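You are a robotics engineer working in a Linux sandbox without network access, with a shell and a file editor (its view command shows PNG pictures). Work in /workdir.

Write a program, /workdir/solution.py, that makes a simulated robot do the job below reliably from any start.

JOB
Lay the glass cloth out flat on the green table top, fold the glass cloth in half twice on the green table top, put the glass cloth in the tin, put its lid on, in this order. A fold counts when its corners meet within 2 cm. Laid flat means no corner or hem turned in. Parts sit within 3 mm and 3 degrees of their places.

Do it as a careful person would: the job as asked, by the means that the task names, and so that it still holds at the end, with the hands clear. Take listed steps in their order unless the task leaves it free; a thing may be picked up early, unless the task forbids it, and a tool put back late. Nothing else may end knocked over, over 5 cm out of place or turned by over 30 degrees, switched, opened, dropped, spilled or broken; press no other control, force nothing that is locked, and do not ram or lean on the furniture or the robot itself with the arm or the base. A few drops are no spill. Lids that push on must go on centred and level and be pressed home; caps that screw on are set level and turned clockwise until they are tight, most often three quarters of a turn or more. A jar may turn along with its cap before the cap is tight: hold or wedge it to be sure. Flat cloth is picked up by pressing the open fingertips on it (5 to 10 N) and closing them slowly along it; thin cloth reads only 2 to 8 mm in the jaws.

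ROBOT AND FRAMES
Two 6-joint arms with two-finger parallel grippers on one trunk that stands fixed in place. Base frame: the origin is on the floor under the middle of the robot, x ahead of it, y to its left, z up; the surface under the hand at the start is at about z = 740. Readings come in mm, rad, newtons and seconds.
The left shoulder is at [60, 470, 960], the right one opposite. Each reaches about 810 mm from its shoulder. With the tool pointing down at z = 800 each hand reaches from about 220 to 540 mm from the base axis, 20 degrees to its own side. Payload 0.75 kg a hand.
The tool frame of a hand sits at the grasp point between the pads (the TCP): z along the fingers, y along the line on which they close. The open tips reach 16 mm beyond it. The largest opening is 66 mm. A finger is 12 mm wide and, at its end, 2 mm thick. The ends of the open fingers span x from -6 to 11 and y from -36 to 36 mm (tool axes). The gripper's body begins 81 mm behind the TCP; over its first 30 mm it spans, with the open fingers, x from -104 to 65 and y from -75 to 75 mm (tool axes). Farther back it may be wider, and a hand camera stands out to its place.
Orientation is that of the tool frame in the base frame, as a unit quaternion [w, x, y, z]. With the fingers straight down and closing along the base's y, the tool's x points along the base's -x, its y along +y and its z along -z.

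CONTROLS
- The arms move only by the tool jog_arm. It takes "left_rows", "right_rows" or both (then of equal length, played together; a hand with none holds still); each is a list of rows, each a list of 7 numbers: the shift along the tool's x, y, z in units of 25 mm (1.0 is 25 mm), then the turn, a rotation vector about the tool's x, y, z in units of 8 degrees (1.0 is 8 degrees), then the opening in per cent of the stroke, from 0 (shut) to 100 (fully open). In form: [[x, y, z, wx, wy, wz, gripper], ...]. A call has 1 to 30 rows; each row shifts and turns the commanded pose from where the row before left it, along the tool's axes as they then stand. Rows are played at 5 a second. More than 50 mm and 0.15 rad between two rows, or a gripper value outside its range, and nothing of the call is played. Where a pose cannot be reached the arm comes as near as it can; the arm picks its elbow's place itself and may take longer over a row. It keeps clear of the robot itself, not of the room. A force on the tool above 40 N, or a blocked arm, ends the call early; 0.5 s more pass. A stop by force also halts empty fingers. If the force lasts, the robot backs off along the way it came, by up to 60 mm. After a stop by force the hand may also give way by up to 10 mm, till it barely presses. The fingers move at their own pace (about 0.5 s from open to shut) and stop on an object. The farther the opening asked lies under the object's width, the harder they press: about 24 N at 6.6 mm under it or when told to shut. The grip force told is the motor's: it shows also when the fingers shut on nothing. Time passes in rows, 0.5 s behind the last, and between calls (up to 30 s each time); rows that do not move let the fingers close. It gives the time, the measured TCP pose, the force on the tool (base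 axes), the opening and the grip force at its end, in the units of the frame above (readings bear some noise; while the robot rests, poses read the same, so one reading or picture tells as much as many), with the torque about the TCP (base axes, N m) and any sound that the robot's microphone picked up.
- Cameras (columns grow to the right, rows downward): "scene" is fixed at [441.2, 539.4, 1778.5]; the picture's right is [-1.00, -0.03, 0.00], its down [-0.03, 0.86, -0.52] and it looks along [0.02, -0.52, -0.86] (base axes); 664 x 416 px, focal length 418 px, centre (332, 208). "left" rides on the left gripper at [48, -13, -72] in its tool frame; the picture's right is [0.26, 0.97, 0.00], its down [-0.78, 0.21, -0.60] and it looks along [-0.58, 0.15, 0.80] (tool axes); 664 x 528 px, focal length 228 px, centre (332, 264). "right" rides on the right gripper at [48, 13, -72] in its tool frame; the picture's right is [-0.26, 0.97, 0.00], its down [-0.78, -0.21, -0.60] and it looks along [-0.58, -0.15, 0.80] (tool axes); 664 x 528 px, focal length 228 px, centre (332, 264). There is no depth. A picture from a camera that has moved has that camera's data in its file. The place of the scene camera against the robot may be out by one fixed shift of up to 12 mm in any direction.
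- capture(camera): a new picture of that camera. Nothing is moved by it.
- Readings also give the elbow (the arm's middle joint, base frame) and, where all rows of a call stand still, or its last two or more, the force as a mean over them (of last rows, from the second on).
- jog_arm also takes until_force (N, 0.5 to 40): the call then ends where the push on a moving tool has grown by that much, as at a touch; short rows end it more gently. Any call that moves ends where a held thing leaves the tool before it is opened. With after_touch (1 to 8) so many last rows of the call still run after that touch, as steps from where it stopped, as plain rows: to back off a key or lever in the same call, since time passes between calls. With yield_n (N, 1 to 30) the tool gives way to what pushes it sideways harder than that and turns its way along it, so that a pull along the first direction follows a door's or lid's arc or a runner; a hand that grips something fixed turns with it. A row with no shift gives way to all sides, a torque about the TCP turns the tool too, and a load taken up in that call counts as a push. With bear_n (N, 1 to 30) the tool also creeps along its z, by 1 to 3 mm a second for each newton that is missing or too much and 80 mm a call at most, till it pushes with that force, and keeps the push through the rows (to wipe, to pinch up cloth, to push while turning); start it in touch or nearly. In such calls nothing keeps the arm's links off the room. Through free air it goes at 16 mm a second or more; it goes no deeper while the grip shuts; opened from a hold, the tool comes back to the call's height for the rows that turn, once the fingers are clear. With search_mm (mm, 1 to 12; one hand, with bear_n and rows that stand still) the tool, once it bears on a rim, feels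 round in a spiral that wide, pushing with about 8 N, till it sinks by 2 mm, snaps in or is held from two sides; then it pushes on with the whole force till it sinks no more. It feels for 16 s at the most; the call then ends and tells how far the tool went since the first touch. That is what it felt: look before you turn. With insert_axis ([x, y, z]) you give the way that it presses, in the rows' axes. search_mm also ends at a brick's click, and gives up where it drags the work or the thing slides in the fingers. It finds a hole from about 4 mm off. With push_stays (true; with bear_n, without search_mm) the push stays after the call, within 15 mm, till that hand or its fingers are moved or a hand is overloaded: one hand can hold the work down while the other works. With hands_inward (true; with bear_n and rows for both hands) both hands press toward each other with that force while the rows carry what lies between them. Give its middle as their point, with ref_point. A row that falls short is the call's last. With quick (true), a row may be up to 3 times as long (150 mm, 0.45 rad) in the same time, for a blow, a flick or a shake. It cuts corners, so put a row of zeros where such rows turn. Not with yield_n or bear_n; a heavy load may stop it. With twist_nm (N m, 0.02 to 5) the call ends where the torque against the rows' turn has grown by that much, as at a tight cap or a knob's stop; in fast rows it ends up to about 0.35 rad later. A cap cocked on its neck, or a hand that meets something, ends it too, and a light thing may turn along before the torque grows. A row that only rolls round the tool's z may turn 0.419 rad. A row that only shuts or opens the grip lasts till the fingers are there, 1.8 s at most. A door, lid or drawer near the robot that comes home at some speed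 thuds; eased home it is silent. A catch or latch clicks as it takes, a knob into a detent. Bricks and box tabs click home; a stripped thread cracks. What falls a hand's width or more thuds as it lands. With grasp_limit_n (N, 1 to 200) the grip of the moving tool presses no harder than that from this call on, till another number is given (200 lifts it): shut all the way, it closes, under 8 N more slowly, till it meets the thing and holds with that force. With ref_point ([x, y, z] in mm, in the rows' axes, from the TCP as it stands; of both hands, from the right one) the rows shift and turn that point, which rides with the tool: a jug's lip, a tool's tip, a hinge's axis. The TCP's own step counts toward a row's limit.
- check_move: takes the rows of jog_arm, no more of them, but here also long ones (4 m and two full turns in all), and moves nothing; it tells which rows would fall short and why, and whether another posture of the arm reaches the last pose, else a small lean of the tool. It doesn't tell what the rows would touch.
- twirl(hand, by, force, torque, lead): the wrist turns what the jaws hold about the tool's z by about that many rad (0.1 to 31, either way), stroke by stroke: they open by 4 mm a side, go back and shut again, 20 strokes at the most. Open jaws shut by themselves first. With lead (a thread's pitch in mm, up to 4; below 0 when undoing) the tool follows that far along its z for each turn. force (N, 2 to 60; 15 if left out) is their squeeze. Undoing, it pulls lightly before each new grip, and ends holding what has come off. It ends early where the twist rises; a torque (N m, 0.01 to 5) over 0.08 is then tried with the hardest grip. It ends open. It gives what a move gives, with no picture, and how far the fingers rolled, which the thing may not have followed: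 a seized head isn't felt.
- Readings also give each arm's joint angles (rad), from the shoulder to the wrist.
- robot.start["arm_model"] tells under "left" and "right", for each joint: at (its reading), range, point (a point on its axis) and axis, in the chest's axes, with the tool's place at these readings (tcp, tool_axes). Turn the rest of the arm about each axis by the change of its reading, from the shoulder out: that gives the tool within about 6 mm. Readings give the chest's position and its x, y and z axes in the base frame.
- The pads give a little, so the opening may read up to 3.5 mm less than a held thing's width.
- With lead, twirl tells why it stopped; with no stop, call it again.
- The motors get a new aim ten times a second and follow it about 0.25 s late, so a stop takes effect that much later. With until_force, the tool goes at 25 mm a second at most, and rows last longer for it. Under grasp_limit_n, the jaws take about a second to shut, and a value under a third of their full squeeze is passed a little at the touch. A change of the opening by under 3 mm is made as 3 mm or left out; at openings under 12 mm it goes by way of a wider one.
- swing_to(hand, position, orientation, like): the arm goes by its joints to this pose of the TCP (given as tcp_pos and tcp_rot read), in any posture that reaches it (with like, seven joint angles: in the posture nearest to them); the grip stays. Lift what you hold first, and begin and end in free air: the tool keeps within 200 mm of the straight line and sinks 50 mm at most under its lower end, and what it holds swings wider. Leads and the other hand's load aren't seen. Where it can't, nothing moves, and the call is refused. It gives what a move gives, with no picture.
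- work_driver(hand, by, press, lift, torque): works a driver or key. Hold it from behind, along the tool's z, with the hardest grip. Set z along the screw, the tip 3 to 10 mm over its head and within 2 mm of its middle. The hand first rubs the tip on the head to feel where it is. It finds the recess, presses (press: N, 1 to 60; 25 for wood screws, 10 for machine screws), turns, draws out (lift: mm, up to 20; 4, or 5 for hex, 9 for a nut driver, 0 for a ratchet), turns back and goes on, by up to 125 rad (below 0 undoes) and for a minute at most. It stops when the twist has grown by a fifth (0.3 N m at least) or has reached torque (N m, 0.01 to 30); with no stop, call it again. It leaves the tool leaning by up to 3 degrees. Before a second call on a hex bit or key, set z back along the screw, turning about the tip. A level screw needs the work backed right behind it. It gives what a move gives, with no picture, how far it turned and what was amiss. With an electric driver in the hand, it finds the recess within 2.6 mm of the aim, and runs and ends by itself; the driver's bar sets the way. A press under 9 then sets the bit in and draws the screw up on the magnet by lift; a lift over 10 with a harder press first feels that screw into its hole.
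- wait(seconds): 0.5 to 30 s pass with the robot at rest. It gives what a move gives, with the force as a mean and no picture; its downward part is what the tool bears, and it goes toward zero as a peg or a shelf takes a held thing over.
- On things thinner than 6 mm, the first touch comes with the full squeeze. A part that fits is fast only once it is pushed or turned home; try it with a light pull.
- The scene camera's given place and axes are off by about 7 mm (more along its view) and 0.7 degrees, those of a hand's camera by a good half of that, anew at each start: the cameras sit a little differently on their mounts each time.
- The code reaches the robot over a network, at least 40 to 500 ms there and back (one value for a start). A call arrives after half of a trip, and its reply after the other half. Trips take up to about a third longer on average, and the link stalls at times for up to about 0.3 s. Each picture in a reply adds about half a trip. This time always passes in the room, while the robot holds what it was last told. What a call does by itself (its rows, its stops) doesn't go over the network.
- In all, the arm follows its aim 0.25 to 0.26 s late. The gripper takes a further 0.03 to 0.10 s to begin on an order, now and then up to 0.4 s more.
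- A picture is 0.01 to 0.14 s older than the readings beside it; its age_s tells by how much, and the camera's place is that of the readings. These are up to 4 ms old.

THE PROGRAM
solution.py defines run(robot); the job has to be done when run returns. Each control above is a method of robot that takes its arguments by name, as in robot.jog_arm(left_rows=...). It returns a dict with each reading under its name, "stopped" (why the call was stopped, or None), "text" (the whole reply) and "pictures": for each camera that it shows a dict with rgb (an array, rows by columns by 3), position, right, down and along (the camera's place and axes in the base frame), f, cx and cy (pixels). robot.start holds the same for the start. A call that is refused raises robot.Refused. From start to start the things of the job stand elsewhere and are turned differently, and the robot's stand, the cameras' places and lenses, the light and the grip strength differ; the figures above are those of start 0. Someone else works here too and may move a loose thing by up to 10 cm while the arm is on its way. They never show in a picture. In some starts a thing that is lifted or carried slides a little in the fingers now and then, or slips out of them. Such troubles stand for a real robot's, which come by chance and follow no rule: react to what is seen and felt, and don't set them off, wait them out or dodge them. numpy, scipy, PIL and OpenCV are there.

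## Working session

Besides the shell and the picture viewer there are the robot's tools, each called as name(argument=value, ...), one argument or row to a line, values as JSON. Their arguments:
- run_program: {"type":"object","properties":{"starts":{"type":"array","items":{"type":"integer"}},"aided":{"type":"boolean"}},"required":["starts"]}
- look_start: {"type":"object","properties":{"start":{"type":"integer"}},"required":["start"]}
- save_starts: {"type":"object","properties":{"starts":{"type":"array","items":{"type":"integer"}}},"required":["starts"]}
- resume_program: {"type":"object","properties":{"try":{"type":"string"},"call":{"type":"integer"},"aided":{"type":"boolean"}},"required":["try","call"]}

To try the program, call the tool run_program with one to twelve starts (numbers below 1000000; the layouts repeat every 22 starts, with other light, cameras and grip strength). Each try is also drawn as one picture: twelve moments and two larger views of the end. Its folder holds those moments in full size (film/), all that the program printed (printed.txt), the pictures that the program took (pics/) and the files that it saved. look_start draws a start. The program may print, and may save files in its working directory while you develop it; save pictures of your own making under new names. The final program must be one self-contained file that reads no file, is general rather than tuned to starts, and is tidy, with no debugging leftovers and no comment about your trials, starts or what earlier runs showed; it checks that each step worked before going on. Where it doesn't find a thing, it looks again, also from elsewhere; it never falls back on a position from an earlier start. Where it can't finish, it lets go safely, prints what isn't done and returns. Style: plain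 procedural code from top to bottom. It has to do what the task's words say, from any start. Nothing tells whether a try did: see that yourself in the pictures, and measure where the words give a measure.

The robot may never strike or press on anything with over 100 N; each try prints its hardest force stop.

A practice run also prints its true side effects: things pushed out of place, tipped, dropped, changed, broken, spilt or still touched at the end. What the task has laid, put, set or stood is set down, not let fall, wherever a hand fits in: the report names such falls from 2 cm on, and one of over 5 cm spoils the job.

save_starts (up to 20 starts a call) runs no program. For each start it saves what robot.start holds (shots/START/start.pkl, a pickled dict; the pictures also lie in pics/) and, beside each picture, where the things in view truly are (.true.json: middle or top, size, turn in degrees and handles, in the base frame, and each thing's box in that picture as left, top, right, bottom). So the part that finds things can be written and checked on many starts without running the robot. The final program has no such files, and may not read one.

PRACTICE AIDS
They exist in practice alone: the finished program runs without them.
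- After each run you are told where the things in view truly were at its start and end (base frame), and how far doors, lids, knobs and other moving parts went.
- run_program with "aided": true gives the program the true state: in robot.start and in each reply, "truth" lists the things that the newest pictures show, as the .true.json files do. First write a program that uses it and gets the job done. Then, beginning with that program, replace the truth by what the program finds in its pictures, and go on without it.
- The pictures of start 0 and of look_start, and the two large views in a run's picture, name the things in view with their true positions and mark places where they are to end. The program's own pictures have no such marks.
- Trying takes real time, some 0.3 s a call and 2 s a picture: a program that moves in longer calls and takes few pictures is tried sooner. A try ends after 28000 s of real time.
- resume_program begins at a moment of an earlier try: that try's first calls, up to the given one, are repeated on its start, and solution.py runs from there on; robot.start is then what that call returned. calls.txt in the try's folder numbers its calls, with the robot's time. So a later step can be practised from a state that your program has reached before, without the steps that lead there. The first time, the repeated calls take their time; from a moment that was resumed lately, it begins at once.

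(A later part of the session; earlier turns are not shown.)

```bash
cd /workdir; cat dev/parts/p5*.py
```

```text
# ---------------------------------------------------------------- handling the cloth

NEAR_HEM = 258.0
CARRYING_ANGLES = np.mgrid[-120:121:10, -40:81:5, -40:41:10].reshape(3, -1)
CARRYING_AXES = tool_axes(*CARRYING_ANGLES)
# By what is pinched: its layers, the opening, the outer fingertip's inset and the least inset of the fingers' middle.
PINCHES = {"corner": (1, 32.0, -3.0, 9.0), "sheet": (1, 43.0, 0.0, 12.0),
           "strip": (2, 36.0, -5.0, 13.0), "pad": (4, 42.0, -10.0, 0.0)}


def survey(centre=None):
    """Look at the whole cloth with both hands; returns its plan."""
    for attempt in range(4):
        if centre is None:
            if attempt:
                park(HANDS)
            view = table_view([snap("scene")], state["top"].mean(axis=0), 510, 3.0)
            if view["outline"] is None or view["area"] < 0.08 * CLOTH ** 2:
                continue
            centre = view["centre"]
        travel({hand: viewpoint(hand, at(centre + [0, SIDE[hand] * 125], TABLE), 370,
                                heading=-SIDE[hand] * 90, low=15) for hand in HANDS})
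        view = table_view([snap(camera) for camera in HANDS + ("scene",)], centre, 330, 1.5)
        true_cloth("survey")  #D
        if view["outline"] is None or view["area"] < 0.12 * CLOTH ** 2:
            centre = None
        elif np.linalg.norm(view["centre"] - centre) > 70 and attempt < 3:
            centre = view["centre"]
        else:
            return view
    raise Unfinished("the cloth is nowhere to be seen")


def spot_at(place, inward, edges, kind, care=1.0, **more):
    """How to pinch the cloth at a place on its outline, inside the edges that have these inward bearings.

    The fingers close along the last edge; care tells how much that matters.
    """
    layers, opening, margin, inset = PINCHES[kind]
    return dict(more, place=place, inward=inward, edges=np.array([direction(edge) for edge in edges]),
                heading=edges[-1], layers=layers, care=care, opening=opening, margin=margin, inset=inset)


def corner_spot(corner, toward, kind="corner", **options):
    """A spot in a corner, with the fingers closing along that edge which runs nearer to the bearing toward."""
    inward = corner["inward"]
    turn = np.copysign(45, wrapped(toward - inward))
    return dict(corner, **spot_at(corner["place"], inward, [inward + turn, inward - turn], kind, **options))


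def hem_spots(left, right, **options):
    """The spots at which the hands take a hem by its corners."""
    run = bearing(left["place"] - right["place"])
    return {"left": corner_spot(left, run + 180, **options), "right": corner_spot(right, run, **options)}


def pinch_place(spot, axes=None):
    """The place between the open fingertips."""
    closing = direction(spot["heading"] + 90 if axes is None else bearing(axes[:, 1]))
    insets = np.maximum(spot["margin"] + spot["opening"] / 2 * np.abs(spot["edges"] @ closing), spot["inset"])
    return spot["place"] + insets @ spot["edges"]


def plan_pinch(spots):
    """The tool axes with which the hands can pinch their spots together and their cost, or None."""
    turn, tilt = (grid.ravel() for grid in np.meshgrid(np.arange(-180, 180, 5), np.arange(-20, 41, 4)))
    tips, ways = {}, {}
    for hand, spot in spots.items():
        tips[hand] = at(pinch_place(spot), TABLE)
        heading = spot["heading"] + turn
        costs = (tilt ** 2 / 30 + 0.3 * np.abs(tilt)
                 + spot["care"] * np.abs(wrapped(turn, 180))
                 + 0.15 * np.maximum(np.abs(wrapped(heading - azimuth(hand, tips[hand]))) - 75, 0))
        ways[hand] = postures(hand, tips[hand], tool_axes(heading, tilt), costs, 12)
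    return keep_apart(tips, ways)


def over(spot, axes):
    return at(pinch_place(spot, axes), TABLE + 75) - at(axes[:, 2], 0) * 60, axes, STROKE


def hover_over(spots):
    """Bring the open hands over their spots. Returns the axes in which they are to pinch, or None."""
    axes, _ = plan_pinch(spots) or (None, None)
    arrived = axes and travel({hand: over(spots[hand], axes[hand]) for hand in spots}, height=865.0)
    return axes if arrived else None


def to_middle_line(view, spot, place):
    """The step along a spot's edge from a place on it to the cloth's middle line, which runs beside a stripe.

    It is nil for spots that are not meant to lie on that line.
    """
    if "stripe" not in spot:
        return np.zeros(2)
    steps = np.arange(-21, 21.1, 0.5)[:, None] * spot["stripe"]
    profile = gaussian_filter1d(redness(view, place + STRIPE / 2 * spot["stripe"] + steps, spot["inward"]), 5)
    note("stripe", steps[np.argmax(profile)] @ spot["stripe"], 100 * profile.max(), 100 * np.median(profile))  #D
    return steps[np.argmax(profile)] * (profile.max() > np.median(profile) + 0.02)


def spot_below(hand, spot):
    """Find the corner or edge of a spot again from close by. Returns the spot as seen, or None."""
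    view, inward = table_view([snap(hand)], spot["place"], 110, 0.7), direction(spot["inward"])
    costs = [(distance(c["place"], spot["place"]) + 0.3 * c["angles"][:2].mean()
              + 0.3 * abs(wrapped(c["inward"] - spot["inward"])), k, c)
             for k, c in enumerate(corners_of(view, widest=160))
             if distance(c["place"], spot["place"]) < 40 and abs(wrapped(c["inward"] - spot["inward"])) < 60]
    draw("hover" + hand[0], view, [spot["place"]], [(c["place"], c["place"] + 20 * direction(c["inward"])) for _, _, c in sorted(costs)[:1]])  #D
    note("corner", hand, spot["place"], costs and min(costs)[2])  #D
    if costs and len(spot["edges"]) == 2:
        return dict(spot, place=min(costs)[2]["place"])
    if view["outline"] is None or not view["seen"].any():
        return None
    offsets = view["outline"][view["seen"]] - spot["place"]
    nearest = offsets[np.argmin(np.linalg.norm(offsets, axis=1))]
    place = spot["place"] + nearest @ inward * inward
    return dict(spot, place=place + to_middle_line(view, spot, place)) if np.linalg.norm(nearest) < 18 else None


def holds_cloth(hand):
    return 0.35 < grip_width(hand) < 14


def upward_force(hand):
    return state["readings"].get(hand + "_mean force", state["readings"][hand + "_force"])[2]


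def press(places, floor=TABLE):
    """Lower the fingertips from just over a floor until they push on it.

    An arm gives way both up and outward, so its aim sinks and draws in alike.
    """
    free = {hand: upward_force(hand) for hand in places}
    out = {hand: place - state["shoulder"][hand][:2] for hand, place in places.items()}
    spring = {hand: (np.linalg.norm(out[hand]) / 430) ** 2 for hand in places}
    depths = {hand: 5 * spring[hand] - 1 for hand in places}
    for _ in range(4):
        move({hand: (at(places[hand] - 0.6 * (depths[hand] + 2) * unit(out[hand]), floor - depths[hand]), None, None)
              for hand in places}, speed=50, rest=3)
        weak = [hand for hand in places if upward_force(hand) - free[hand] < 5]
        note("pressed", {hand: (pose_of(hand)[0] - at(place, TABLE), upward_force(hand) - free[hand]) for hand, place in places.items()})  #D
        if not weak:
            break
        depths.update({hand: depths[hand] + 2 + 2 * spring[hand] for hand in weak})


def close_slowly(spots):
    """Close the fingers a little with each row, so that the cloth rises between them.

    A hand moves meanwhile so that its inner finger stays put and the outer one pushes the edge.
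    Returns by how much.
    """
    tips, drift = {hand: aim_of(hand)[0] for hand in spots}, {}
    for hand, spot in spots.items():
        closing = at(direction(bearing(aim_of(hand)[1][:, 1])), 0)
        drift[hand] = (spot["opening"] / 2 - 2) * (closing[:2] @ spot["edges"][0]) * closing - UP
    for _ in range(2):
        if follow({hand: [(tips[hand] + share * drift[hand], None, min(spot["opening"] * (1 - share) + 24 * share, state["opening"][hand] * STROKE / 100))
                          for share in (0.2, 0.4, 0.6, 0.8, 1.0)] for hand, spot in spots.items()}):
            break
    move({hand: (None, None, 14) for hand in spots})
    set_grip(spots, 0)
    return drift


def press_on(spots, axes):
    """Press the open fingertips on the cloth at spots. Returns the places that the hands aim at for it.

    A first descent shows how far the arms trail; the second comes the same way and allows for it.
    """
    def descend(places, **options):
        follow({hand: [(at(place + 9 * direction(azimuth(hand, place) + 90), TABLE + 42),
                        axes[hand], spots[hand]["opening"]), (at(place, TABLE + 24), None, None),
                       (at(place, TABLE + 11 + 2 * spots[hand]["layers"]), None, None)]
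                for hand, place in places.items()}, speed=130, **options)

    aims = {hand: pinch_place(spot, axes[hand]) for hand, spot in spots.items()}
    descend(aims)
    places = {hand: 2 * aim - pose_of(hand)[0][:2] for hand, aim in aims.items()}
    astray = dict(places)
    for _ in range(4):
        descend(astray, rest=3)
        note("landing", {hand: pose_of(hand)[0] - at(aim, TABLE) for hand, aim in aims.items()})  #D
        press(astray)
        for hand in list(astray):
            spot, shot = spots[hand], snap(hand)
            tip = pose_of(hand)[0][:2]
            miss = to_middle_line(table_view([shot], tip, 70, 0.7), spot, tip - spot["inset"] * spot["edges"][-1])
            if np.linalg.norm(miss) < 2.6:
                del astray[hand]
            else:
                astray[hand] = places[hand] = places[hand] + 0.8 * miss
        if not astray:
            break
    return places


def pinch(spots, places):
    """Close the fingers that press on spots, and lift the pleats a little."""
    state["pinched"].update({hand: pose_of(hand) for hand in spots})
    drift = close_slowly(spots)
    note("closed", {hand: (pose_of(hand)[0] - at(place, TABLE), grip_width(hand)) for hand, place in places.items()})  #D
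    move({hand: (at(place + drift[hand][:2], TABLE + 14), None, None) for hand, place in places.items()}, speed=60, rest=3)
    note("lifted", [grip_width(hand) for hand in places])  #D


def take(spots):
    """Look closely at spots and pinch them. Returns whether all are held."""
    def failed_at(hands):
        state["failed"] += [spots[hand]["place"] for hand in hands]
        state["misses"] += 1
        return False

    axes = hover_over(spots)
    seen = {hand: axes and spot_below(hand, spot) for hand, spot in spots.items()}
    if not all(seen.values()):
        return failed_at(hand for hand in spots if not seen[hand])
    if not all(within_reach(hand, at(pinch_place(spot, axes[hand]), TABLE), axes[hand])
               for hand, spot in seen.items()):
        axes = hover_over(seen)
        if not axes:
            return failed_at(spots)
    spots = seen
    pinch(spots, press_on(spots, axes))
    for _ in range(2):
        empty = [hand for hand in spots if not holds_cloth(hand)]
        if not empty:
            break
        note("EMPTY", empty)  #D
        move({hand: over(spots[hand], axes[hand]) for hand in empty})
        for hand in empty:
            spot = spot_below(hand, spots[hand]) or spots[hand]
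            spots[hand] = dict(spot, opening=min(spot["opening"] + 6, STROKE), inset=spot["inset"] + 4)
        again = {hand: spots[hand] for hand in empty}
        pinch(again, press_on(again, axes))
    empty = [hand for hand in spots if not holds_cloth(hand)]
    if empty:
        let_go(spots)
        return failed_at(empty)
    state["failed"], state["misses"] = [], 0
    return True


def draw_up(hands, floor=TABLE):
    """Raise the open fingers out of the cloth, and part the hands if they are close."""
    tips = {hand: at(aim_of(hand)[0], floor + 90) for hand in hands}
    room = {hand: 40 * unit(tips[hand] - tips.get(OTHER[hand], tips[hand])) for hand in hands}
    follow({hand: [(drawn_in(hand, tip, aim_of(hand)[1]), None, None)
                   for tip in (tips[hand] - 40 * UP, tips[hand] + room[hand] * (hands_apart() < 220))]
            for hand in hands}, speed=150)


def let_go(hands, floor=TABLE, opening=42):
    """Open the fingers just over a floor and draw them up."""
    move({hand: (at(aim_of(hand)[0], floor + 4 + 17 * abs(aim_of(hand)[1][2, 1])), None, None)
          for hand in hands}, speed=100)
    set_grip(hands, opening)
    draw_up(hands, floor)


def sweep_out():
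    """Let go of a hem and brush its corners outward."""
    tips = {hand: aim_of(hand)[0][:2] for hand in HANDS}
    move({hand: (at(tips[hand], TABLE + 3), None, None) for hand in HANDS}, speed=100)
    set_grip(HANDS, 24)
    move({hand: (at(tips[hand] + 38 * unit(tips[hand] - tips[OTHER[hand]]), TABLE + 8), None, None)
          for hand in HANDS}, speed=70)
    draw_up(HANDS)


def slide(start, shift, turn=0.0, floor=TABLE):
    """Press the open fingertips on the cloth at start, then slide and turn it on the floor."""
    shares = np.linspace(0, 1, 7)
    for hand in sorted(HANDS, key=lambda hand: -SIDE[hand] * (start[1] + shift[1] / 2)):
        headings = azimuth(hand, start) + (shares - 0.5) * turn
        tilts = [least_tilt(hand, at(start + share ** 2 * shift, floor), heading, margin=8)
                 for share, heading in zip(shares, headings)]
        if None not in tilts:
            park([OTHER[hand]])
            travel({hand: (at(start, floor + 90), tool_axes(headings[0], max(tilts)), 60)})
            move({hand: (at(start, floor + 24), None, None)}, speed=100, rest=3)
            press({hand: start}, floor + 4)
            follow({hand: [(aim_of(hand)[0] + at(share ** 2 * shift, 0), tool_axes(heading, max(tilts)), None)
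                           for share, heading in zip(shares, headings)]}, speed=60, rest=1)
            draw_up([hand], floor)
            return
    raise Unfinished("the cloth is out of reach")


def plan_carry(stations, start=None, upright=True, lean=0.0):
    """Paths through stations (tips by hand) that twist the held cloth least, and their cost.

    The hands stand upright if they can, or else keep the tilt of their pinch; their fingers lean away
    from the robot by lean. Stations out of reach are left out; the cost is then endless.
    """
    def run_of(tips):
        return bearing(tips["left"] - tips["right"]) if len(tips) == 2 else 0.0

    poses = dict(start or {hand: aim_of(hand) for hand in stations[0]})
    paths, total = {hand: [] for hand in poses}, 0.0
    first_run = run_of({hand: tip for hand, (tip, _) in poses.items()})
    grip = {hand: heading_of(axes) - first_run for hand, (_, axes) in poses.items()}
    tilts = {hand: 0.0 if upright else bearing(-state["pinched"][hand][1][2, ::-2]) for hand in poses}
    for tips in stations:
        height = min(tip[2] for tip in tips.values()) - TABLE
        leaning = cv2.Rodrigues(-np.radians(lean) * at(direction(run_of(tips)), 0))[0]
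        ways, weights = {}, [0.35 if upright else 2.5, 0, 0.25 if height > 45 else 2.0]
        for hand, (last_tip, last_axes) in poses.items():
            wanted = grip[hand] + run_of(tips)
            candidates = leaning @ about_z(wanted) @ CARRYING_AXES
            costs = (0.4 * angle_between(candidates, leaning @ tool_axes(wanted, tilts[hand]))
                     + weights @ np.abs(CARRYING_ANGLES) + 0.25 * angle_between(candidates, last_axes))
            unwinding = np.abs(wrist_roll(hand, tips[hand], candidates) - wrist_roll(hand, last_tip, last_axes))
            ways[hand] = postures(hand, tips[hand], candidates, np.where(unwinding < 130, costs, np.inf))
        plan = keep_apart(tips, ways)
        total += plan[1] if plan else np.inf
        if plan:
            for hand in poses:
                poses[hand] = tips[hand], plan[0][hand]
                paths[hand].append((*poses[hand], None))
    return paths, total


def carry(stations, speed, **options):
    """Take the held cloth through stations. Returns whether it is still held."""
    paths, _ = plan_carry(stations, **options)
    if all(paths.values()):
        follow(paths, speed)
    return all(holds_cloth(hand) for hand in paths)


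def dragging(ends, back, drop, floor=TABLE):
    """Stations on which cloth that hangs down by drop is dragged out from ends + back to ends."""
    return [{hand: at(end[:2] + share * np.asarray(back), floor + 7 + rise * drop)
             for hand, end in ends.items()} for share, rise in
            ((1.0, 1.11), (0.98, 1.02), (0.75, 0.82), (0.5, 0.55), (0.25, 0.24), (0.1, 0.07), (0.03, 0.01), (0, 0))]


def abreast(x, z, span):
    """Tips for both hands holding a hem crosswise, z over the table."""
    return {hand: np.array([x, state["middle"] + SIDE[hand] * span / 2, TABLE + z]) for hand in HANDS}


def hands_apart():
    return np.linalg.norm(pose_of("left")[0] - pose_of("right")[0])


# ---------------------------------------------------------------- laying it flat

def lies_flat(view, leeway):
    """Whether the cloth is a full square with straight hems and all its corners out."""
    corners = view["area"] > 0.9 * CLOTH ** 2 and rectangle(view, 0)
    note("flat?", corners and [np.array([c[k] for c in corners]) for k in ("side", "missing", "bend")])  #D
    return (bool(corners) and view["area"] > (1.015 - 0.004 * leeway) * CLOTH ** 2
            and all(corner["side"] > CLOTH - 5 - leeway and corner["missing"] < 11 + leeway
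                    and corner["bend"] < 7 + leeway for corner in corners))


def bluntness(corner):
    return np.maximum(corner["angles"] - 95, 0).mean()


def failures_at(corner):
    """A cost for each time that pinching has failed there."""
    return 20 * sum(distance(corner["place"], place) < 25 for place in state["failed"])


def likely_hems(view, luck):
    """The pairs of corners that most likely end one hem, the best first.

    In a heap the corners nearest the robot lie free. After the cloth has been laid,
    the corners that hung down (far: 1, near: -1) are truer than those that were held.
    """
    corners, around = corners_of(view), len(view["outline"])
    heaped = view["area"] < 0.45 * CLOTH ** 2
    for corner in corners:
        trailing = (corner["place"][0] - view["centre"][0]) * (state["hung"] or -heaped)
        corner["doubt"] = luck() + failures_at(corner) + (
            0.5 * bluntness(corner) - 0.4 * trailing if heaped else bluntness(corner) - 0.025 * trailing)
    options = []
    for left in corners:
        for right in corners:
            gap = left["place"] - right["place"]
            apart = abs(wrapped(left["index"] - right["index"], around)) / around
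            askew = abs(wrapped(bearing(gap) - 90))
            if 60 < np.linalg.norm(gap) < CLOTH + 25 and askew < 115:
                options.append((left["doubt"] + right["doubt"] + 0.2 * askew
                                + 200 * max(abs(apart - 0.24) - 0.06, 0),
                                hem_spots(left, right, care=0.3 if heaped else 1.0)))
    options.sort(key=lambda option: option[0])
    note("options", [(o[0], o[1]["left"]["place"], o[1]["right"]["place"]) for o in options[:3]])  #D
    draw("survey", view, [c["place"] for c in corners], [(o[1]["left"]["place"], o[1]["right"]["place"]) for o in options[:1]])  #D
    return [hem for _, hem in options[:5]]


def length_of(hem):
    return np.linalg.norm(hem["left"]["place"] - hem["right"]["place"])


def pull_corner(pulls):
    """Do the cheapest of the pulls (cost, corner, where to) that a hand can."""
    for _, corner, end in sorted(pulls, key=lambda pull: pull[0] + failures_at(pull[1])):
        if (end[0] < NEAR_HEM + 55 or square_distance(end, state["tin"]) < TIN_HALF + 35
                or square_distance(end, state["lid"]) < LID_HALF + 25):
            continue
        spot, stations = corner_spot(corner, corner["inward"], care=0.1), [at(end, TABLE + 20)]
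        for hand in sorted(HANDS, key=lambda hand: -SIDE[hand] * (corner["place"][1] + end[1])):
            plan = plan_pinch({hand: spot})
            if plan and plan_carry([{hand: stations[0]}], {hand: over(spot, plan[0][hand])[:2]})[1] < np.inf:
                note("pull", hand, corner["place"], end)  #D
                park([OTHER[hand]])
                if take({hand: spot}):
                    carry([{hand: tip} for tip in [aim_of(hand)[0] + 35 * UP] + stations], 120)
                    let_go([hand])
                return
    raise Unfinished("the cloth is out of reach")


def part_corners(view, hem):
    """Draw one end of a hem away from the other, so that there is room for both hands."""
    pulls = []
    for hand, corner in hem.items():
        for angle in range(0, 360, 20):
            for length in (90, 130):
                end = corner["place"] + length * direction(angle)
                gain = (np.linalg.norm(end - hem[OTHER[hand]]["place"])
                        + 0.3 * np.linalg.norm(end - view["centre"]))
                remote = np.linalg.norm(end - [360.0, state["middle"] / 2])
                pulls.append((bluntness(corner) - gain + 0.3 * remote, corner, end))
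    pull_corner(pulls)


def fetch_cloth(view, luck):
    """Draw the cloth by one corner toward where both hands reach it."""
    way = np.array([410.0, state["middle"] / 2]) - view["centre"]
    way = way if np.linalg.norm(way) > 40 else 90 * direction(180 + 10 * luck())
    pull_corner([(0.3 * bluntness(corner) - (corner["place"] - view["centre"]) @ unit(way) + luck(),
                  corner, np.maximum(corner["place"] + way + 25 * unit(way), [NEAR_HEM + 60, -np.inf]))
                 for corner in corners_of(view, widest=165)])


def stretch_hem():
    """Lift the cloth clear of the table and part the hands until its hem is just taut.

    Returns how far apart they are then, or None if the cloth slips out.
    """
    tips = {hand: aim_of(hand)[0] for hand in HANDS}
    span = min(hands_apart() - 8, CLOTH - 75)
    middle = (tips["left"] + tips["right"]) / 2
    lifted = {hand: middle + span / 2 * unit(tips[hand] - middle) + 80 * UP for hand in HANDS}
    held = carry([lifted, abreast(440, 200, span), abreast(440, 400, span)], 220)
    while held and span < CLOTH + 40:
        span += 24 if span < CLOTH - 100 else 12
        held = carry([abreast(440, 400, span)], 120)
        note("span", span, hands_apart(), span - hands_apart())  #D
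        if held and span - hands_apart() > 14:
            return hands_apart() + 2
    return span if held else None


def over_the_edge(end, span):
    """Stations on which the hanging cloth dips between table and stand and is drawn out to end.

    The table's edge wipes open what is turned under.
    """
    edge = state["top"][0, 0]
    return [abreast(x, z, span) for x, z in ((edge - 36, 365), (edge - 36, 250), (edge + 110, 205),
                                             (edge + 220, 100), (end - 45, 24), (end - 12, 10), (end, 7))]


def lay_out(span, inward):
    """Drag the hanging cloth onto the table and let go: away from the robot if that is asked for and can be done.

    Returns about where its centre lies.
    """
    ways = [] if inward else [over_the_edge(x, span) for x in (610, 595, 580)]
    ways += [dragging(abreast(NEAR_HEM + 10, 0, span), [x - NEAR_HEM - 10, 0], CLOTH - 10)
             for x in range(700, 400, -20)]
    stations = next((way for way in ways if plan_carry([way[0], way[-1]])[1] < 260), ways[-1])
    start, end = stations[0]["left"][0], stations[-1]["left"][0]
    state["hung"] = 1 if start > end else -1
    note("lay", start, end)  #D
    if not carry(stations[:1], 200):
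        return set_down()
    if carry(stations[1:], 200):
        sweep_out()
    else:
        let_go(HANDS)
    return np.array([end + np.clip(start - end, -CLOTH, CLOTH) / 2, state["middle"]])


def set_down():
    """After a slip, put back what a hand has barely lifted, or drag it out so that its corners come to show."""
    note("SLIPPED", {hand: (pose_of(hand)[0], grip_width(hand)) for hand in HANDS})  #D
    holding = [hand for hand in HANDS if holds_cloth(hand)]
    if len(holding) != 1:
        return let_go(holding) if holding else None
    hand, empty = holding[0], OTHER[holding[0]]
    tip, axes = aim_of(empty)
    move({empty: (drawn_in(empty, tip + [0, 60 * SIDE[empty], 60], axes), None, STROKE)})
    if aim_of(hand)[0][2] < TABLE + 170:
        carry([{hand: at(state["pinched"][hand][0], TABLE + 20)}], 120)
    else:
        park([empty])
        end = {hand: np.array([NEAR_HEM + 45, state["middle"] + 20 * SIDE[hand]])}
        carry(dragging(end, [330, 0], 1.25 * CLOTH), 200)
    let_go([hand])


def turn_cloth(view, turn):
    """Turn the cloth about its centre, and draw that to the middle of the table."""
    note("TURN", view["centre"], turn)  #D
    on_cloth = view["outline"][np.argmin(distance(view["outline"], view["centre"]))]
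    if cv2.pointPolygonTest(view["outline"].astype(np.float32), view["centre"].tolist(), False) > 0:
        on_cloth = view["centre"]
    slide(on_cloth, [420.0, max(state["middle"], beside_tin() + 245)] - view["centre"], turn)


def spread(view, luck):
    """One step toward a flat cloth: hang it by a hem and drag it out, or draw it to where that can be done.

    Returns about where it lies then, or None.
    """
    hems, centre = likely_hems(view, luck), view["centre"]
    hem = next((hem for hem in hems if plan_pinch(hem)), None)
    opened, may_pull = view["area"] > 0.6 * CLOTH ** 2, state["pulls"] < 2
    state["pulls"] += 1
    if state["misses"] > 1:
        turn_cloth(view, 45)
        centre, state["misses"] = None, 0
    elif hems and length_of(hems[0]) < 150 and abs(centre[1] - state["middle"] / 2) < 170 and may_pull:
        part_corners(view, hems[0])
    elif opened and hems and hem is not hems[0] and may_pull:
        turn_cloth(view, wrapped(180 - bearing((hems[0]["left"]["place"] + hems[0]["right"]["place"]) / 2 - centre)))
        centre, state["hung"] = None, -1
    elif hem is None or hem is not hems[0] and may_pull:
        fetch_cloth(view, luck)
        centre, state["hung"] = None, 0
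    elif take(hem):
        run = hem["left"]["place"] - hem["right"]["place"]
        inward = not opened or (centre - hem["right"]["place"]) @ [run[1], -run[0]] > 0
        inward = inward and not (state["hung"] > 0 and view["area"] > 0.93 * CLOTH ** 2 and state["lays"] > 1)
        state["lays"], state["pulls"], span = state["lays"] + 1, 0, stretch_hem()
        centre = lay_out(span, inward) if span else set_down()
    return centre
```

```bash
cd /workdir; cat dev/parts/p6*.py dev/parts/p7*.py dev/parts/p9*.py
```

```text
# ---------------------------------------------------------------- folding

FOLD_END = 320.0
LEAN = 35.0
BEYOND = 12.0


def middle_spots(view, corners):
    """The spots at which the hands take the cloth on the line that halves it.

    That line runs beside a stripe, on the side toward the end whose hem is red.
    """
    near_left, near_right, far_right, far_left = (corner["place"] for corner in corners)
    left, right = (near_left + far_left) / 2, (near_right + far_right) / 2
    along = unit(far_left + far_right - near_left - near_right)
    across = bearing(along) + 90
    ends = [(near_right + 0.25 * (near_left - near_right), 1), (far_right + 0.25 * (far_left - far_right), -1)]
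    near, far = (redness(view, end + way * np.arange(-2.0, 16.0)[:, None] * along, across).sum() for end, way in ends)
    note("ends", near, far)  #D
    stripe = along if near > far else -along
    return {"left": spot_at(left, across + 180, [across + 180], "sheet", care=5.0, stripe=stripe),
            "right": spot_at(right, across, [across], "sheet", care=5.0, stripe=stripe)}


def holding(centre, turn, span, z):
    """Tips for both hands holding a line of cloth, turned from crosswise by turn, z over the table."""
    return {hand: at(np.add(centre, SIDE[hand] * span / 2 * direction(turn + 90)), TABLE + z) for hand in HANDS}


def held_line():
    """The middle between the hands, how far their line is turned from crosswise, and its length."""
    left, right = (aim_of(hand)[0][:2] for hand in HANDS)
    return (left + right) / 2, bearing(left - right) - 90, hands_apart()


def fold_in_half(spots):
    """Lift the cloth by its middle line until its halves hang together, and drag it out toward the robot.

    The hems come down at a shallow angle, so that they trail. Returns whether the cloth was pinched.
    """
    if not take(spots):
        return False
    middle, lie, span = held_line()
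    true_cloth("taken", True); note("grips", [grip_width(hand) for hand in HANDS], span)  #D
    drop, end = CLOTH / 2 - 8, np.array([FOLD_END, state["middle"]])
    start = end + [300, 0]
    held = carry([holding(middle, lie, span, z) for z in (40, 120, drop + 42)], 120, upright=False)
    stations = [holding(middle + share * (start - middle), (1 - share) * lie, span, drop + 42) for share in (0.5, 1)]
    stations += [holding(end + share * (start - end), 0, span, z) for share, z in (
        (0.98, drop + 12), (0.7, drop - 9), (0.42, drop - 32), (0.18, 50), (0.07, 20), (0.02, 12), (0, 11))]
    if held and carry(stations, 140, upright=False, lean=LEAN):
        let_go(HANDS, opening=STROKE)
    else:
        set_down()
    return True


def end_spots(corners):
    """The spots at which the hands take the strip's near end; the fingers close along the strip."""
    along = bearing(corners[3]["place"] - corners[0]["place"])
    return {hand: corner_spot(corner, along, "strip", care=5.0) for hand, corner in zip(HANDS, corners)}


def lower_end(near):
    """The middle of the strip's end that lies on the table about there and how that is turned, or None."""
    view = table_view([snap(camera) for camera in HANDS + ("scene",)], near, 170, 1.0, TABLE + 3)
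    draw("lower", view)  #D
    if view["outline"] is None:
        return None
    ahead, aside = (view["outline"][view["seen"]] - near).T
    between = np.abs(aside) < 62
    between &= ahead < ahead[between].min(initial=np.inf) + 25
    if between.sum() < 60:
        return None
    slope, end = np.polyfit(aside[between], ahead[between], 1)
    ahead, aside = ahead - end - slope * aside, aside + slope * (ahead - end)
    sides = [aside[(ahead > 15) & (ahead < 60) & (np.abs(aside - way * CLOTH / 4) < 40)] for way in (1, -1)]
    middles = [np.median(side) - way * (CLOTH / 4 + 2) for side, way in zip(sides, (1, -1)) if len(side) > 10]
    note("lower", near + [end, 0], -np.degrees(slope), middles)  #D
    return (near + [end, np.mean(middles)], -np.degrees(np.arctan(slope))) if middles else None


def let_go_of_end():
    let_go(HANDS, TABLE + 3, 30)


def fold_again(spots):
    """Hang the strip by one end, drag half of it onto the table and lay the held end on the other one.

    The table's edge wipes open what is turned under. Returns whether the strip was pinched.
    """
    if not take(spots):
        return False
    middle, lie, span = held_line()
    true_cloth("taken", True); note("grips", [grip_width(hand) for hand in HANDS], span); [snap(hand) for hand in HANDS]  #D
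    held = carry([holding(middle + 15 * direction(lie), lie, span, 60)], 80, upright=False)
    true_cloth("lifted", True); note("grips", [grip_width(hand) for hand in HANDS]); [snap(hand) for hand in HANDS]  #D
    edge, y = state["top"][0, 0], middle[1]
    way = [(middle[0] + 100, 210), (middle[0] + 130, 365), (edge - 36, 365), (edge - 36, 250), (edge + 110, 205), (470, 160)]
    held = held and carry([holding([x, y], 0, span, z) for x, z in way], 170, upright=False)
    true_cloth("out", True); note("grips", [grip_width(hand) for hand in HANDS])  #D
    seen = held and lower_end(np.array([320.0, y]))
    if not seen:
        set_down()
        return True
    end, lie = seen
    end = end + BEYOND * direction(lie)
    stations = [holding(end + share * (np.array([470.0, y]) - end), (1 - share) * lie, span, z)
                for share, z in ((0.75, 135), (0.45, 95), (0.2, 55), (0.05, 30), (0, 18))]
    carry(stations, 100, upright=False)
    pairs("LAID"); note("grips", [grip_width(hand) for hand in HANDS], stations[-1]); [snap(hand) for hand in HANDS]  #D
    let_go_of_end()
    return True


def folded_corners(view, angle, length):
    """The corners of the cloth if it is half as wide as when flat and that long, else None.

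    It is such a rectangle only if its layers lie on each other.
    """
    corners = rectangle(view, angle)
    note("folded?", corners and [np.array([c[k] for c in corners]) for k in ("side", "missing", "bend")])  #D
    if corners and all(-32 < corner["side"] - side < 22 and corner["missing"] < 24
                       for corner, side in zip(corners, (CLOTH / 2, length) * 2)):
        return corners
    return None

# ---------------------------------------------------------------- into the tin

TIN_FLOOR = 744.0


def runway():
    """The bearing in which the tin's left wall faces, and where before it the folded cloth is to wait."""
    facing = 90 + wrapped(state["tin"][2], 90)
    return facing, state["tin"][:2] + (TIN_HALF + 72 + CLOTH / 4) * direction(facing)


def spine_spot(corners):
    """The spot in the middle of the folded cloth's spine, which is its near side; the fingers close across it."""
    near_left, near_right = (corner["place"] for corner in corners[:2])
    inward = bearing(near_left - near_right) - 90
    return dict(spot_at((near_left + near_right) / 2, inward, [inward], "pad", care=3.0), heading=inward + 90)


def draw_into_tin(spot):
    """Draw the folded cloth by its spine over the tin's wall, so that its layers stay on each other.

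    Returns whether it was pinched.
    """
    park(["left"])
    if not take({"right": spot}):
        return False
    pairs("PADTAKEN"); note("grips", grip_width("right")); snap("right")  #D
    tin, facing = state["tin"], runway()[0]
    end = CLOTH / 4 - 12
    stations = [{"right": at(tin[:2] + ahead * direction(facing), z)} for ahead, z in (
        (TIN_HALF + 78, TABLE + 38), (TIN_HALF + 30, TIN_RIM + 32), (TIN_HALF - 20, TIN_RIM + 30),
        (30, TIN_RIM + 8), (-30, TIN_FLOOR + 28), (10 - end, TIN_FLOOR + 16), (-end, TIN_FLOOR + 12))]
    carry(stations, 90, upright=False)
    pairs("INTIN"); note("grips", grip_width("right"))  #D
    let_go(["right"], TIN_FLOOR + 6, 26)
    return True


def lies_in_tin():
    """Look into the tin and draw in what hangs over its rim. Returns whether the cloth is in it."""
    for _ in range(4):
        measure_tin(state["tin"])
        tin = state["tin"]
        view = table_view([snap("right")], tin, 230, 1.0, TIN_RIM)
        draw("tin", view); pairs("TIN")  #D
        if view["outline"] is None or square_distance(view["centre"], tin) > TIN_HALF:
            return False
        off_centre = square_distance(view["outline"], tin)
        note("in tin", off_centre.max(), view["area"] / CLOTH ** 2)  #D
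        if off_centre.max() < TIN_HALF - 2:
            return True
        outward = unit(view["outline"][off_centre > TIN_HALF - 3].mean(axis=0) - tin[:2])
        pull = min(off_centre.max() - TIN_HALF + 30, 70)
        slide(tin[:2] + pull / 2 * outward, -pull * outward, floor=TIN_FLOOR)
    raise Unfinished("the cloth hangs over the tin's rim")


# ---------------------------------------------------------------- putting the lid on

SEATED = 41.0


def seen_from_above(kind, near, lift=0.0, tin=None):
    """The place (x, y, yaw) and lift of the tin or lid as the right hand's camera alone has them, or None.

    A tin (place, lift) under the lid may show beside it.
    """
    shot = snap("right")
    edge = blue_blobs(shot)[1]
    edge = edge[square_distance(on_plane(shot, edge, lift + (TIN_RIM if kind == "tin" else LID_PLATE)), near) < 135]
    true_thing("tin"); true_thing("tin lid")  #D
    if len(edge) < 100:
        return None
    off_tin = hull_distance(project(shot, solid("tin", *tin)), edge) if tin else np.inf

    def misfits(values):
        off = hull_distance(project(shot, solid(kind, values, values[3])), edge)
        return np.r_[np.minimum(off, off_tin), (values[3] - lift) / 2]

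    fit = least_squares(misfits, np.r_[near, lift], loss="soft_l1", f_scale=0.5)
    note("above", kind, fit.x, np.percentile(np.abs(fit.fun), [50, 75, 90]), len(edge))  #D
    return (fit.x[:3], fit.x[3]) if np.percentile(np.abs(fit.fun), 75) < 1.5 else None


def meeting_place():
    """Where the lid lies within reach of both hands."""
    return np.array([345.0, max(0.0, beside_tin() + LID_HALF + 22), 0.0])


def put_lid_back():
    """Take the lid that the right hand holds off the tin and set it down on the table."""
    high = KNOB_TOP + SEATED + 22
    follow({"right": [(at(aim_of("right")[0], high), None, None), (at(meeting_place(), high), None, None),
                      (at(meeting_place(), KNOB_TOP - 16), None, None)]}, speed=100)
    let_go_of_knob()


def let_go_of_knob():
    set_grip(["right"], 50)
    move({"right": (aim_of("right")[0] + 80 * UP, None, STROKE)}, speed=150)


def hand_lid_over():
    """Put the lid on the table where the right hand gets at it. Returns its place."""
    for _ in range(5):
        park(HANDS)
        lid = locate("lid")
        if distance(lid[:2], state["tin"][:2]) < 190:
            take_knob("right", state["tin"], SEATED + 5, meeting_place())
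            put_lid_back()
        elif distance(lid[:2], meeting_place()[:2]) > 40 and lid[1] > meeting_place()[1] - 40:
            shift_lid("left", lid, [meeting_place()])
        else:
            return lid
    raise Unfinished("the lid cannot be brought to the tin")


def set_lid_on(lid, goal):
    """Carry the lid low to the tin and set it down on it at goal. Returns whether it got there."""
    lid = take_knob("right", lid)
    lid = (seen_from_above("lid", lid) or [lid])[0]
    start, turn = pose_of("right")[0], about_z(wrapped(goal[2] - lid[2], 90))
    tip, axes = at(goal, SEATED) + turn @ (start - at(lid, 0)), turn @ aim_of("right")[1]
    gap = square_distance(solid("lid", lid)[:, :2], goal).min() - TIN_HALF - 35
    beside = start + max(gap, 0) * at(unit(goal[:2] - lid[:2]), 0)
    follow({"right": [(start + 30 * UP, None, None), (beside + 30 * UP, None, None)]}, speed=150)
    if holds_knob("right"):
        follow({"right": [(at(beside, tip[2] + 40), None, None), (tip + 40 * UP, axes, None)]}, speed=150)
        come_down("right", tip + 16 * UP, axes, tolerance=1.5)
        move({"right": (aim_of("right")[0] - 11 * UP, None, None)}, speed=40, rest=2)
        note("lowered", pose_of("right")[0] - tip, upward_force("right"))  #D
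    arrived = holds_knob("right")
    let_go_of_knob()
    return arrived


def nudge_lid(lid, shift):
    """Shift the lid on the tin by closing the fingers round where its knob should be."""
    heading = azimuth("right", lid) + wrapped(bearing(shift) + 90 - azimuth("right", lid), 180)
    axes, z = tool_axes(heading), KNOB_TOP + SEATED - 13
    travel({"right": (at(lid, z + 75), axes, STROKE)})
    come_down("right", at(lid, z), axes, tolerance=6.0)
    lid = (seen_from_above("lid", lid, SEATED) or [lid])[0]
    come_down("right", at(lid[:2] + shift, z), axes, tolerance=1.0)
    set_grip(["right"], KNOB_WIDTH + 14)
    set_grip(["right"], KNOB_WIDTH - 2)
    seen_from_above("lid", lid, SEATED); note("nudged", lid, shift, pose_of("right")[0], grip_width("right"))  #D
    let_go_of_knob()


def put_lid_on():
    """Put the lid on the tin and nudge it until it has sunk in where the tin stands.

    Both are measured from one and the same pose. A lid that lies level but far off
    is hooked over the tin's wall; it is set on anew, with an allowance for the miss.
    """
    def look(kind, *where):
        follow({"right": [(lookout + [0, 20, -40], about_z(6) @ axes, STROKE), (lookout, axes, None)]}, rest=2)
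        return seen_from_above(kind, *where) or (None, None)

    allowance = np.zeros(3)
    for _ in range(5):
        lid = hand_lid_over()
        measure_tin(state["tin"])
        lookout, axes = at(state["tin"], TIN_RIM + 190), tool_axes(heading_of(knob_axes("right", lid)))
        tin, rim = look("tin", state["tin"])
        if tin is None or not set_lid_on(lid, tin + allowance):
            continue
        for nudges in range(6):
            lid, lift = look("lid", tin, rim + SEATED, (tin, rim))
            note("LID", lid is not None and (lid - tin, lift - rim))  #D
            if lid is None:
                break
            off, sunk = distance(lid[:2], tin[:2]), lift < rim + SEATED + 1.8
            if sunk and off < 2.0 and abs(lid[2] - tin[2]) < 2:
                return
            if nudges == 0 and off < 14:
                allowance += 0.7 * (tin - lid)
            if off > (5.5 if sunk else 12) or abs(lid[2] - tin[2]) > 2:
                break
            nudge_lid(lid, max(off, 0 if sunk else 2.5) * unit(tin[:2] - lid[:2]))
    raise Unfinished("the lid does not sit square on the tin")


# ---------------------------------------------------------------- the job

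STEPS = ("laying the cloth flat", "folding it twice", "putting it in the tin", "putting the lid on")
ROUNDS = 24


def begin(robot):
    start = robot.start
    state.clear()
    state.update({"robot": robot, "readings": start, "sightings": [], "table colour": {}, "adrift": set(),
                  "pinched": {}, "failed": [], "misses": 0, "hung": 0, "pulls": 0, "lays": 0, "done": 0,
                  "offsets": {camera: np.zeros(6) for camera in ("scene",) + HANDS},
                  "mount": {hand: np.zeros(3) for hand in HANDS},
                  "mounts seen": {hand: [] for hand in HANDS}})
    state["shoulder"] = {hand: np.add(start["chest position"], start["arm_model"][hand]["point"][1])
                         for hand in HANDS}
    state["aim"] = {hand: read_pose(hand) for hand in HANDS}
    state["opening"] = {hand: 100.0 for hand in HANDS}
    for hand in HANDS:
        prepare(hand, start["pictures"][hand])


def lay_fold_and_stow():
    """Look at the cloth and do what comes next for it, until it lies folded in the tin."""
    generator = np.random.default_rng(0)
    centre, folds, spreads, lie = None, 0, 0, 0.0
    for _ in range(ROUNDS):
        view = survey(centre)
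        note("ROUND", folds, spreads, "area", view["area"] / CLOTH ** 2); draw("round", view); pairs("NOW"); dump_state("r%d" % _); out_of_time()  #D
        pad = folds == 2 and folded_corners(view, lie, CLOTH / 2)
        strip = folds > 0 and (folded_corners(view, 0, CLOTH) or folded_corners(view, -90, CLOTH))
        flat = lies_flat(view, max(spreads - 4, 0)) and middle_spots(view, rectangle(view, 0))
        centre = None
        if pad:
            state["done"], spine = 2, spine_spot(pad)
            measure_tin(state["tin"])
            lie, centre = runway()
            turn = wrapped(lie - spine["inward"])
            if distance(view["centre"], centre) > 30 or abs(turn) > 12:
                slide(view["centre"], centre - view["centre"], turn)
            elif draw_into_tin(spine) and lies_in_tin():
                return
        elif strip:
            centre, turn = np.array([450.0, 0.6 * state["middle"]]), bearing(strip[0]["place"] - strip[3]["place"])
            turn = wrapped(180 - turn) if turn > 0 else -180 - turn
            if distance(view["centre"], centre) > 35 or abs(turn) > 15:
                note("SLIDE", view["centre"], turn)  #D
                slide(view["centre"], centre - view["centre"], turn)
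            elif fold_again(end_spots(strip)):
                centre, folds, lie = centre - [45, 0], 2, 0.0
        elif flat and plan_pinch(flat):
            centre, state["done"] = view["centre"], 1
            if fold_in_half(flat):
                centre, folds, state["hung"] = np.array([FOLD_END + CLOTH / 4, state["middle"]]), 1, 1
        else:
            centre = spread(view, lambda: generator.normal(0, 0.7 * spreads))
            folds, spreads, state["done"] = 0, spreads + 1, 0
    raise Unfinished("the cloth does not come to lie as it should")


def let_go_safely():
    """Lower what the hands still hold until it rests, and open them."""
    for hand in HANDS:
        if state["opening"][hand] == 0:
            rest = KNOB_TOP - 22 if holds_knob(hand) else TABLE + 10
            move({hand: (at(aim_of(hand)[0], rest), None, None)}, speed=100, until_force=20)
            set_grip([hand], STROKE)
            move({hand: (aim_of(hand)[0] + 80 * UP, None, None)})


def run(robot):
    begin(robot)
    try:
        make_room()
        lay_fold_and_stow()
        state["done"] = 3
        put_lid_on()
    except (Unfinished, robot.Refused) as trouble:
        print("Not done: %s (%s)." % (", ".join(STEPS[state["done"]:]), trouble))
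        note("UNFINISHED", trouble)  #D
        let_go_safely()
    park(HANDS)
    pairs("FINAL"); true_thing("tin"); true_thing("tin lid")  #D
```

```bash
cd /workdir; cat dev/dbg.py; cat dev/x20.py
```

```text
# ---- debugging only
import pickle as _pk, time as _tm, os as _os
_D={'caps':[],'t0':_tm.time(),'truth':{},'log':None}
def _fmt(x):
    if isinstance(x,np.ndarray): return '['+' '.join(_fmt(v) for v in x)+']'
    if isinstance(x,(float,np.floating)): return '%.1f'%x if abs(x)>=3 else '%.2f'%x
    if isinstance(x,(list,tuple)): return '('+' '.join(_fmt(v) for v in x)+')'
    if isinstance(x,dict): return ' '.join('%s=%s'%(k,_fmt(v)) for k,v in x.items())
    return str(x)
def note(*a):
    if _D['log'] is None: _D['log']=open(_os.environ.get('DLOG','log.txt'),'a')
    _D['log'].write('%5.1f '%state.get('readings',{}).get('time',0)+' '.join(_fmt(x) for x in a)+'\n'); _D['log'].flush()
def posture(R):
    h,r,t=Rotation.from_matrix(R@np.diag([-1.,1,-1])).as_euler('ZXY',degrees=True); return 'hd %.0f tl %.0f ro %.0f'%(h,-t,r)
def trace(hands):
    r=state['readings']; _D['calls']=_D.get('calls',0)+1
    for h in hands:
        p,R=pose_of(h); a=aim_of(h)[0]
        note('  .',h[0],p,'lag',p-a,posture(R),'F',np.array(r[h+'_force']),'g',r[h+'_grip_width'],'w%.0f'%(_tm.time()-_D['t0']))
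def record(camera,reply):
    for t in reply.get('truth') or []:
        if 'centre' in t: _D['truth'][t['name']]=t
    _D['caps'].append(dict(cam=camera,truth=reply.get('truth'),read={k:v for k,v in state['readings'].items() if k not in('pictures','text','truth','arm_model')},pic={k:v for k,v in reply['pictures'][camera].items() if k!='rgb'},
       cal=dict(offsets={k:v.copy() for k,v in state['offsets'].items()},mount=dict(state['mount']),tin=state.get('tin'),top=state.get('top'))))
    _pk.dump(_D['caps'],open('caps.pkl','wb'))
def true_cloth(tag,fresh=False):
    if fresh: record('scene',state['robot'].capture(camera='scene'))
    c=_D['truth'].get('glass cloth')
    if c: note('TRUE',tag,'open',c['lies_open'],'top',c['top_z'],np.array(c['own_corners']).astype(int).tolist())
    return c and np.array(c['own_corners'])
def true_thing(name):
    t=_D['truth'].get(name)
    if t: note('TRUE',name,t['centre'],t['yaw'],'tilt',t['tilt'])
def draw(tag,view,marks=(),lines=()):
    im=view['rgb'].copy(); im[~view['known']]//=2
    def px(p): return tuple(int(round(v)) for v in ((np.array(p[:2])-view['origin'])/view['cell']))
    if view.get('outline') is not None:
        for p in view['outline']: 
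            u=px(p)
            if 0<=u[1]<im.shape[0] and 0<=u[0]<im.shape[1]: im[u[1],u[0]]=(255,255,0)
    for m in marks: cv2.circle(im,px(m),3,(255,0,255),1)
    for a,b in lines: cv2.line(im,px(a),px(b),(0,0,255),1)
    c=_D['truth'].get('glass cloth')
    im=cv2.resize(im,(330,330),interpolation=cv2.INTER_AREA if im.shape[0]>330 else cv2.INTER_LINEAR); k=330/view['rgb'].shape[0]
    im=np.ascontiguousarray(im.transpose(1,0,2)[::-1,::-1])
    if c:
        for i,p in enumerate(c['own_corners']):
            u=px(p); u=(int(330-u[1]*k),int(330-u[0]*k)); cv2.drawMarker(im,u,(0,0,0),cv2.MARKER_CROSS,7); cv2.putText(im,str(i),(u[0]+3,u[1]-3),0,.4,(0,0,0))
    _D['n']=_D.get('n',0)+1
    cv2.imwrite('%s%03d_%s.png'%(_os.environ.get('DPRE','d'),_D['n'],tag),im[...,::-1])
def dump_state(tag):
    d={k:v for k,v in state.items() if k not in('robot','sightings','readings','pressed')}
    d['sightings']=[dict(s,views=[({k:v for k,v in sh.items() if k not in('rgb','smooth','green','blue','white','red')},e) for sh,e in s['views']]) for s in state['sightings']]
    _pk.dump(d,open('state_%s.pkl'%tag,'wb')); note('STATE',tag)
def start_no():
    return int(_os.getcwd().split('start')[-1].split('_')[0])
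def resume(robot,path):
    state.clear(); state.update(_pk.load(open(path,'rb'))); state.update(robot=robot,readings=robot.start,adrift=set(HANDS)); state['pinched']={}
    if not state.get('sightings'): state['sightings']=[]; globals()['calibrate']=lambda:None
    state['aim']={h:read_pose(h) for h in HANDS}
    state['opening']={h:(0. if grip_width(h)<14 else min(100.,grip_width(h)/.65)) for h in HANDS}
def variant(name):
    for k in range(999):
        try: _os.makedirs('/workdir/cnt/%s_%d'%(name,k)); note('VARIANT',k); return k
        except FileExistsError: pass
def closeup(tag,hand,place,half=70):
    draw(tag,table_view([snap(hand)],np.array(place[:2],float),half,0.5))
def pairs(tag):
    c=true_cloth(tag,True); d=sorted(round(float(np.linalg.norm(c[i]-c[j]))) for i in range(4) for j in range(i))
    note('PAIRS',tag,d[:2] if d[2]>100 and d[1]<100 else d)
_D['limit']=1e9
def out_of_time():
    if state['readings']['time']>_D['limit']: raise Unfinished('debug time limit')
_run,_fold,_sound,_spread=run,fold,pleats_sound,spread
_G={'n':0,'pad':False}
def fold(spots,lay):
    if spots['left']['layers']==1:
        r=_fold(spots,lay); return r
    g=_G['rng']; _G['n']+=1
    ci,oi=[(7,17),(17,12),(28,12),(7,28),(17,17)][g.integers(5)]
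    oh=max(HANDS,key=lambda h:spots[h]['place'][0])
    new={oh:dict(spots[oh],inset=float(oi)),OTHER[oh]:dict(spots[OTHER[oh]],inset=float(ci))}
    new={h:new[h] for h in HANDS}
    if plan_pinch(new): spots=new
    TRIAL.update(force=[5,14][g.integers(2)],rows=[5,14][g.integers(2)],limit=[{},{'grasp_limit_n':9.}][int(g.random()<.35)])
    note('TRIAL',_G['n'],'open',oh,'oi',spots[oh]['inset'],'ci',spots[OTHER[oh]]['inset'],'F',TRIAL['force'],'rows',TRIAL['rows'],'lim',bool(TRIAL['limit']),'back',state['put back'])
    try: r=_fold(spots,lay)
    finally:
        if TRIAL['limit']: move({h:(None,None,None) for h in HANDS},grasp_limit_n=200.)
        TRIAL.update(force=5,rows=5,limit={})
    _G['pad']=r
    return r
def pleats_sound(layers):
    ok=_sound(layers); TRIAL['force']=5
    return ok and not (layers==2 and _G['n']<=_G['forced'])
def pad_variant():
    PINCHES['pad']=[(4,28.,-10.,0.),(4,42.,-10.,0.),(4,22.,-8.,0.)][_G['rng'].integers(3)]; note('PADVAR',PINCHES['pad'])
def spread(view,luck):
    if _G['pad']:
        _G['pad']=False; c=view['area']<.36*CLOTH**2 and rectangle(view,0)
        if c:
            pad_variant(); park(['left'])
            if take({'right':spine_spot(c)}):
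                pairs('PADTAKEN'); snap('right')
                move({'right':(aim_of('right')[0]+[0,0,50],None,None)},speed=80,rest=3); pairs('PADUP'); note('grips',grip_width('right'))
                move({'right':(aim_of('right')[0]+[-15,0,-50],None,None)},speed=80); let_go(['right'])
            pad_variant(); return view['centre']
    return _spread(view,luck)
def run(robot):
    s=start_no(); _D['limit']=600
    k=[0,1,2,3,4,5,7,9,10,13,16,18].index(s)
    _G.update(rng=np.random.default_rng(100+s),forced=2*(k%2)); note('SETUP',_G['forced'])
    _b=begin
    def b(r): _b(r); pad_variant()
    globals()['begin']=b
    _run(robot)
```

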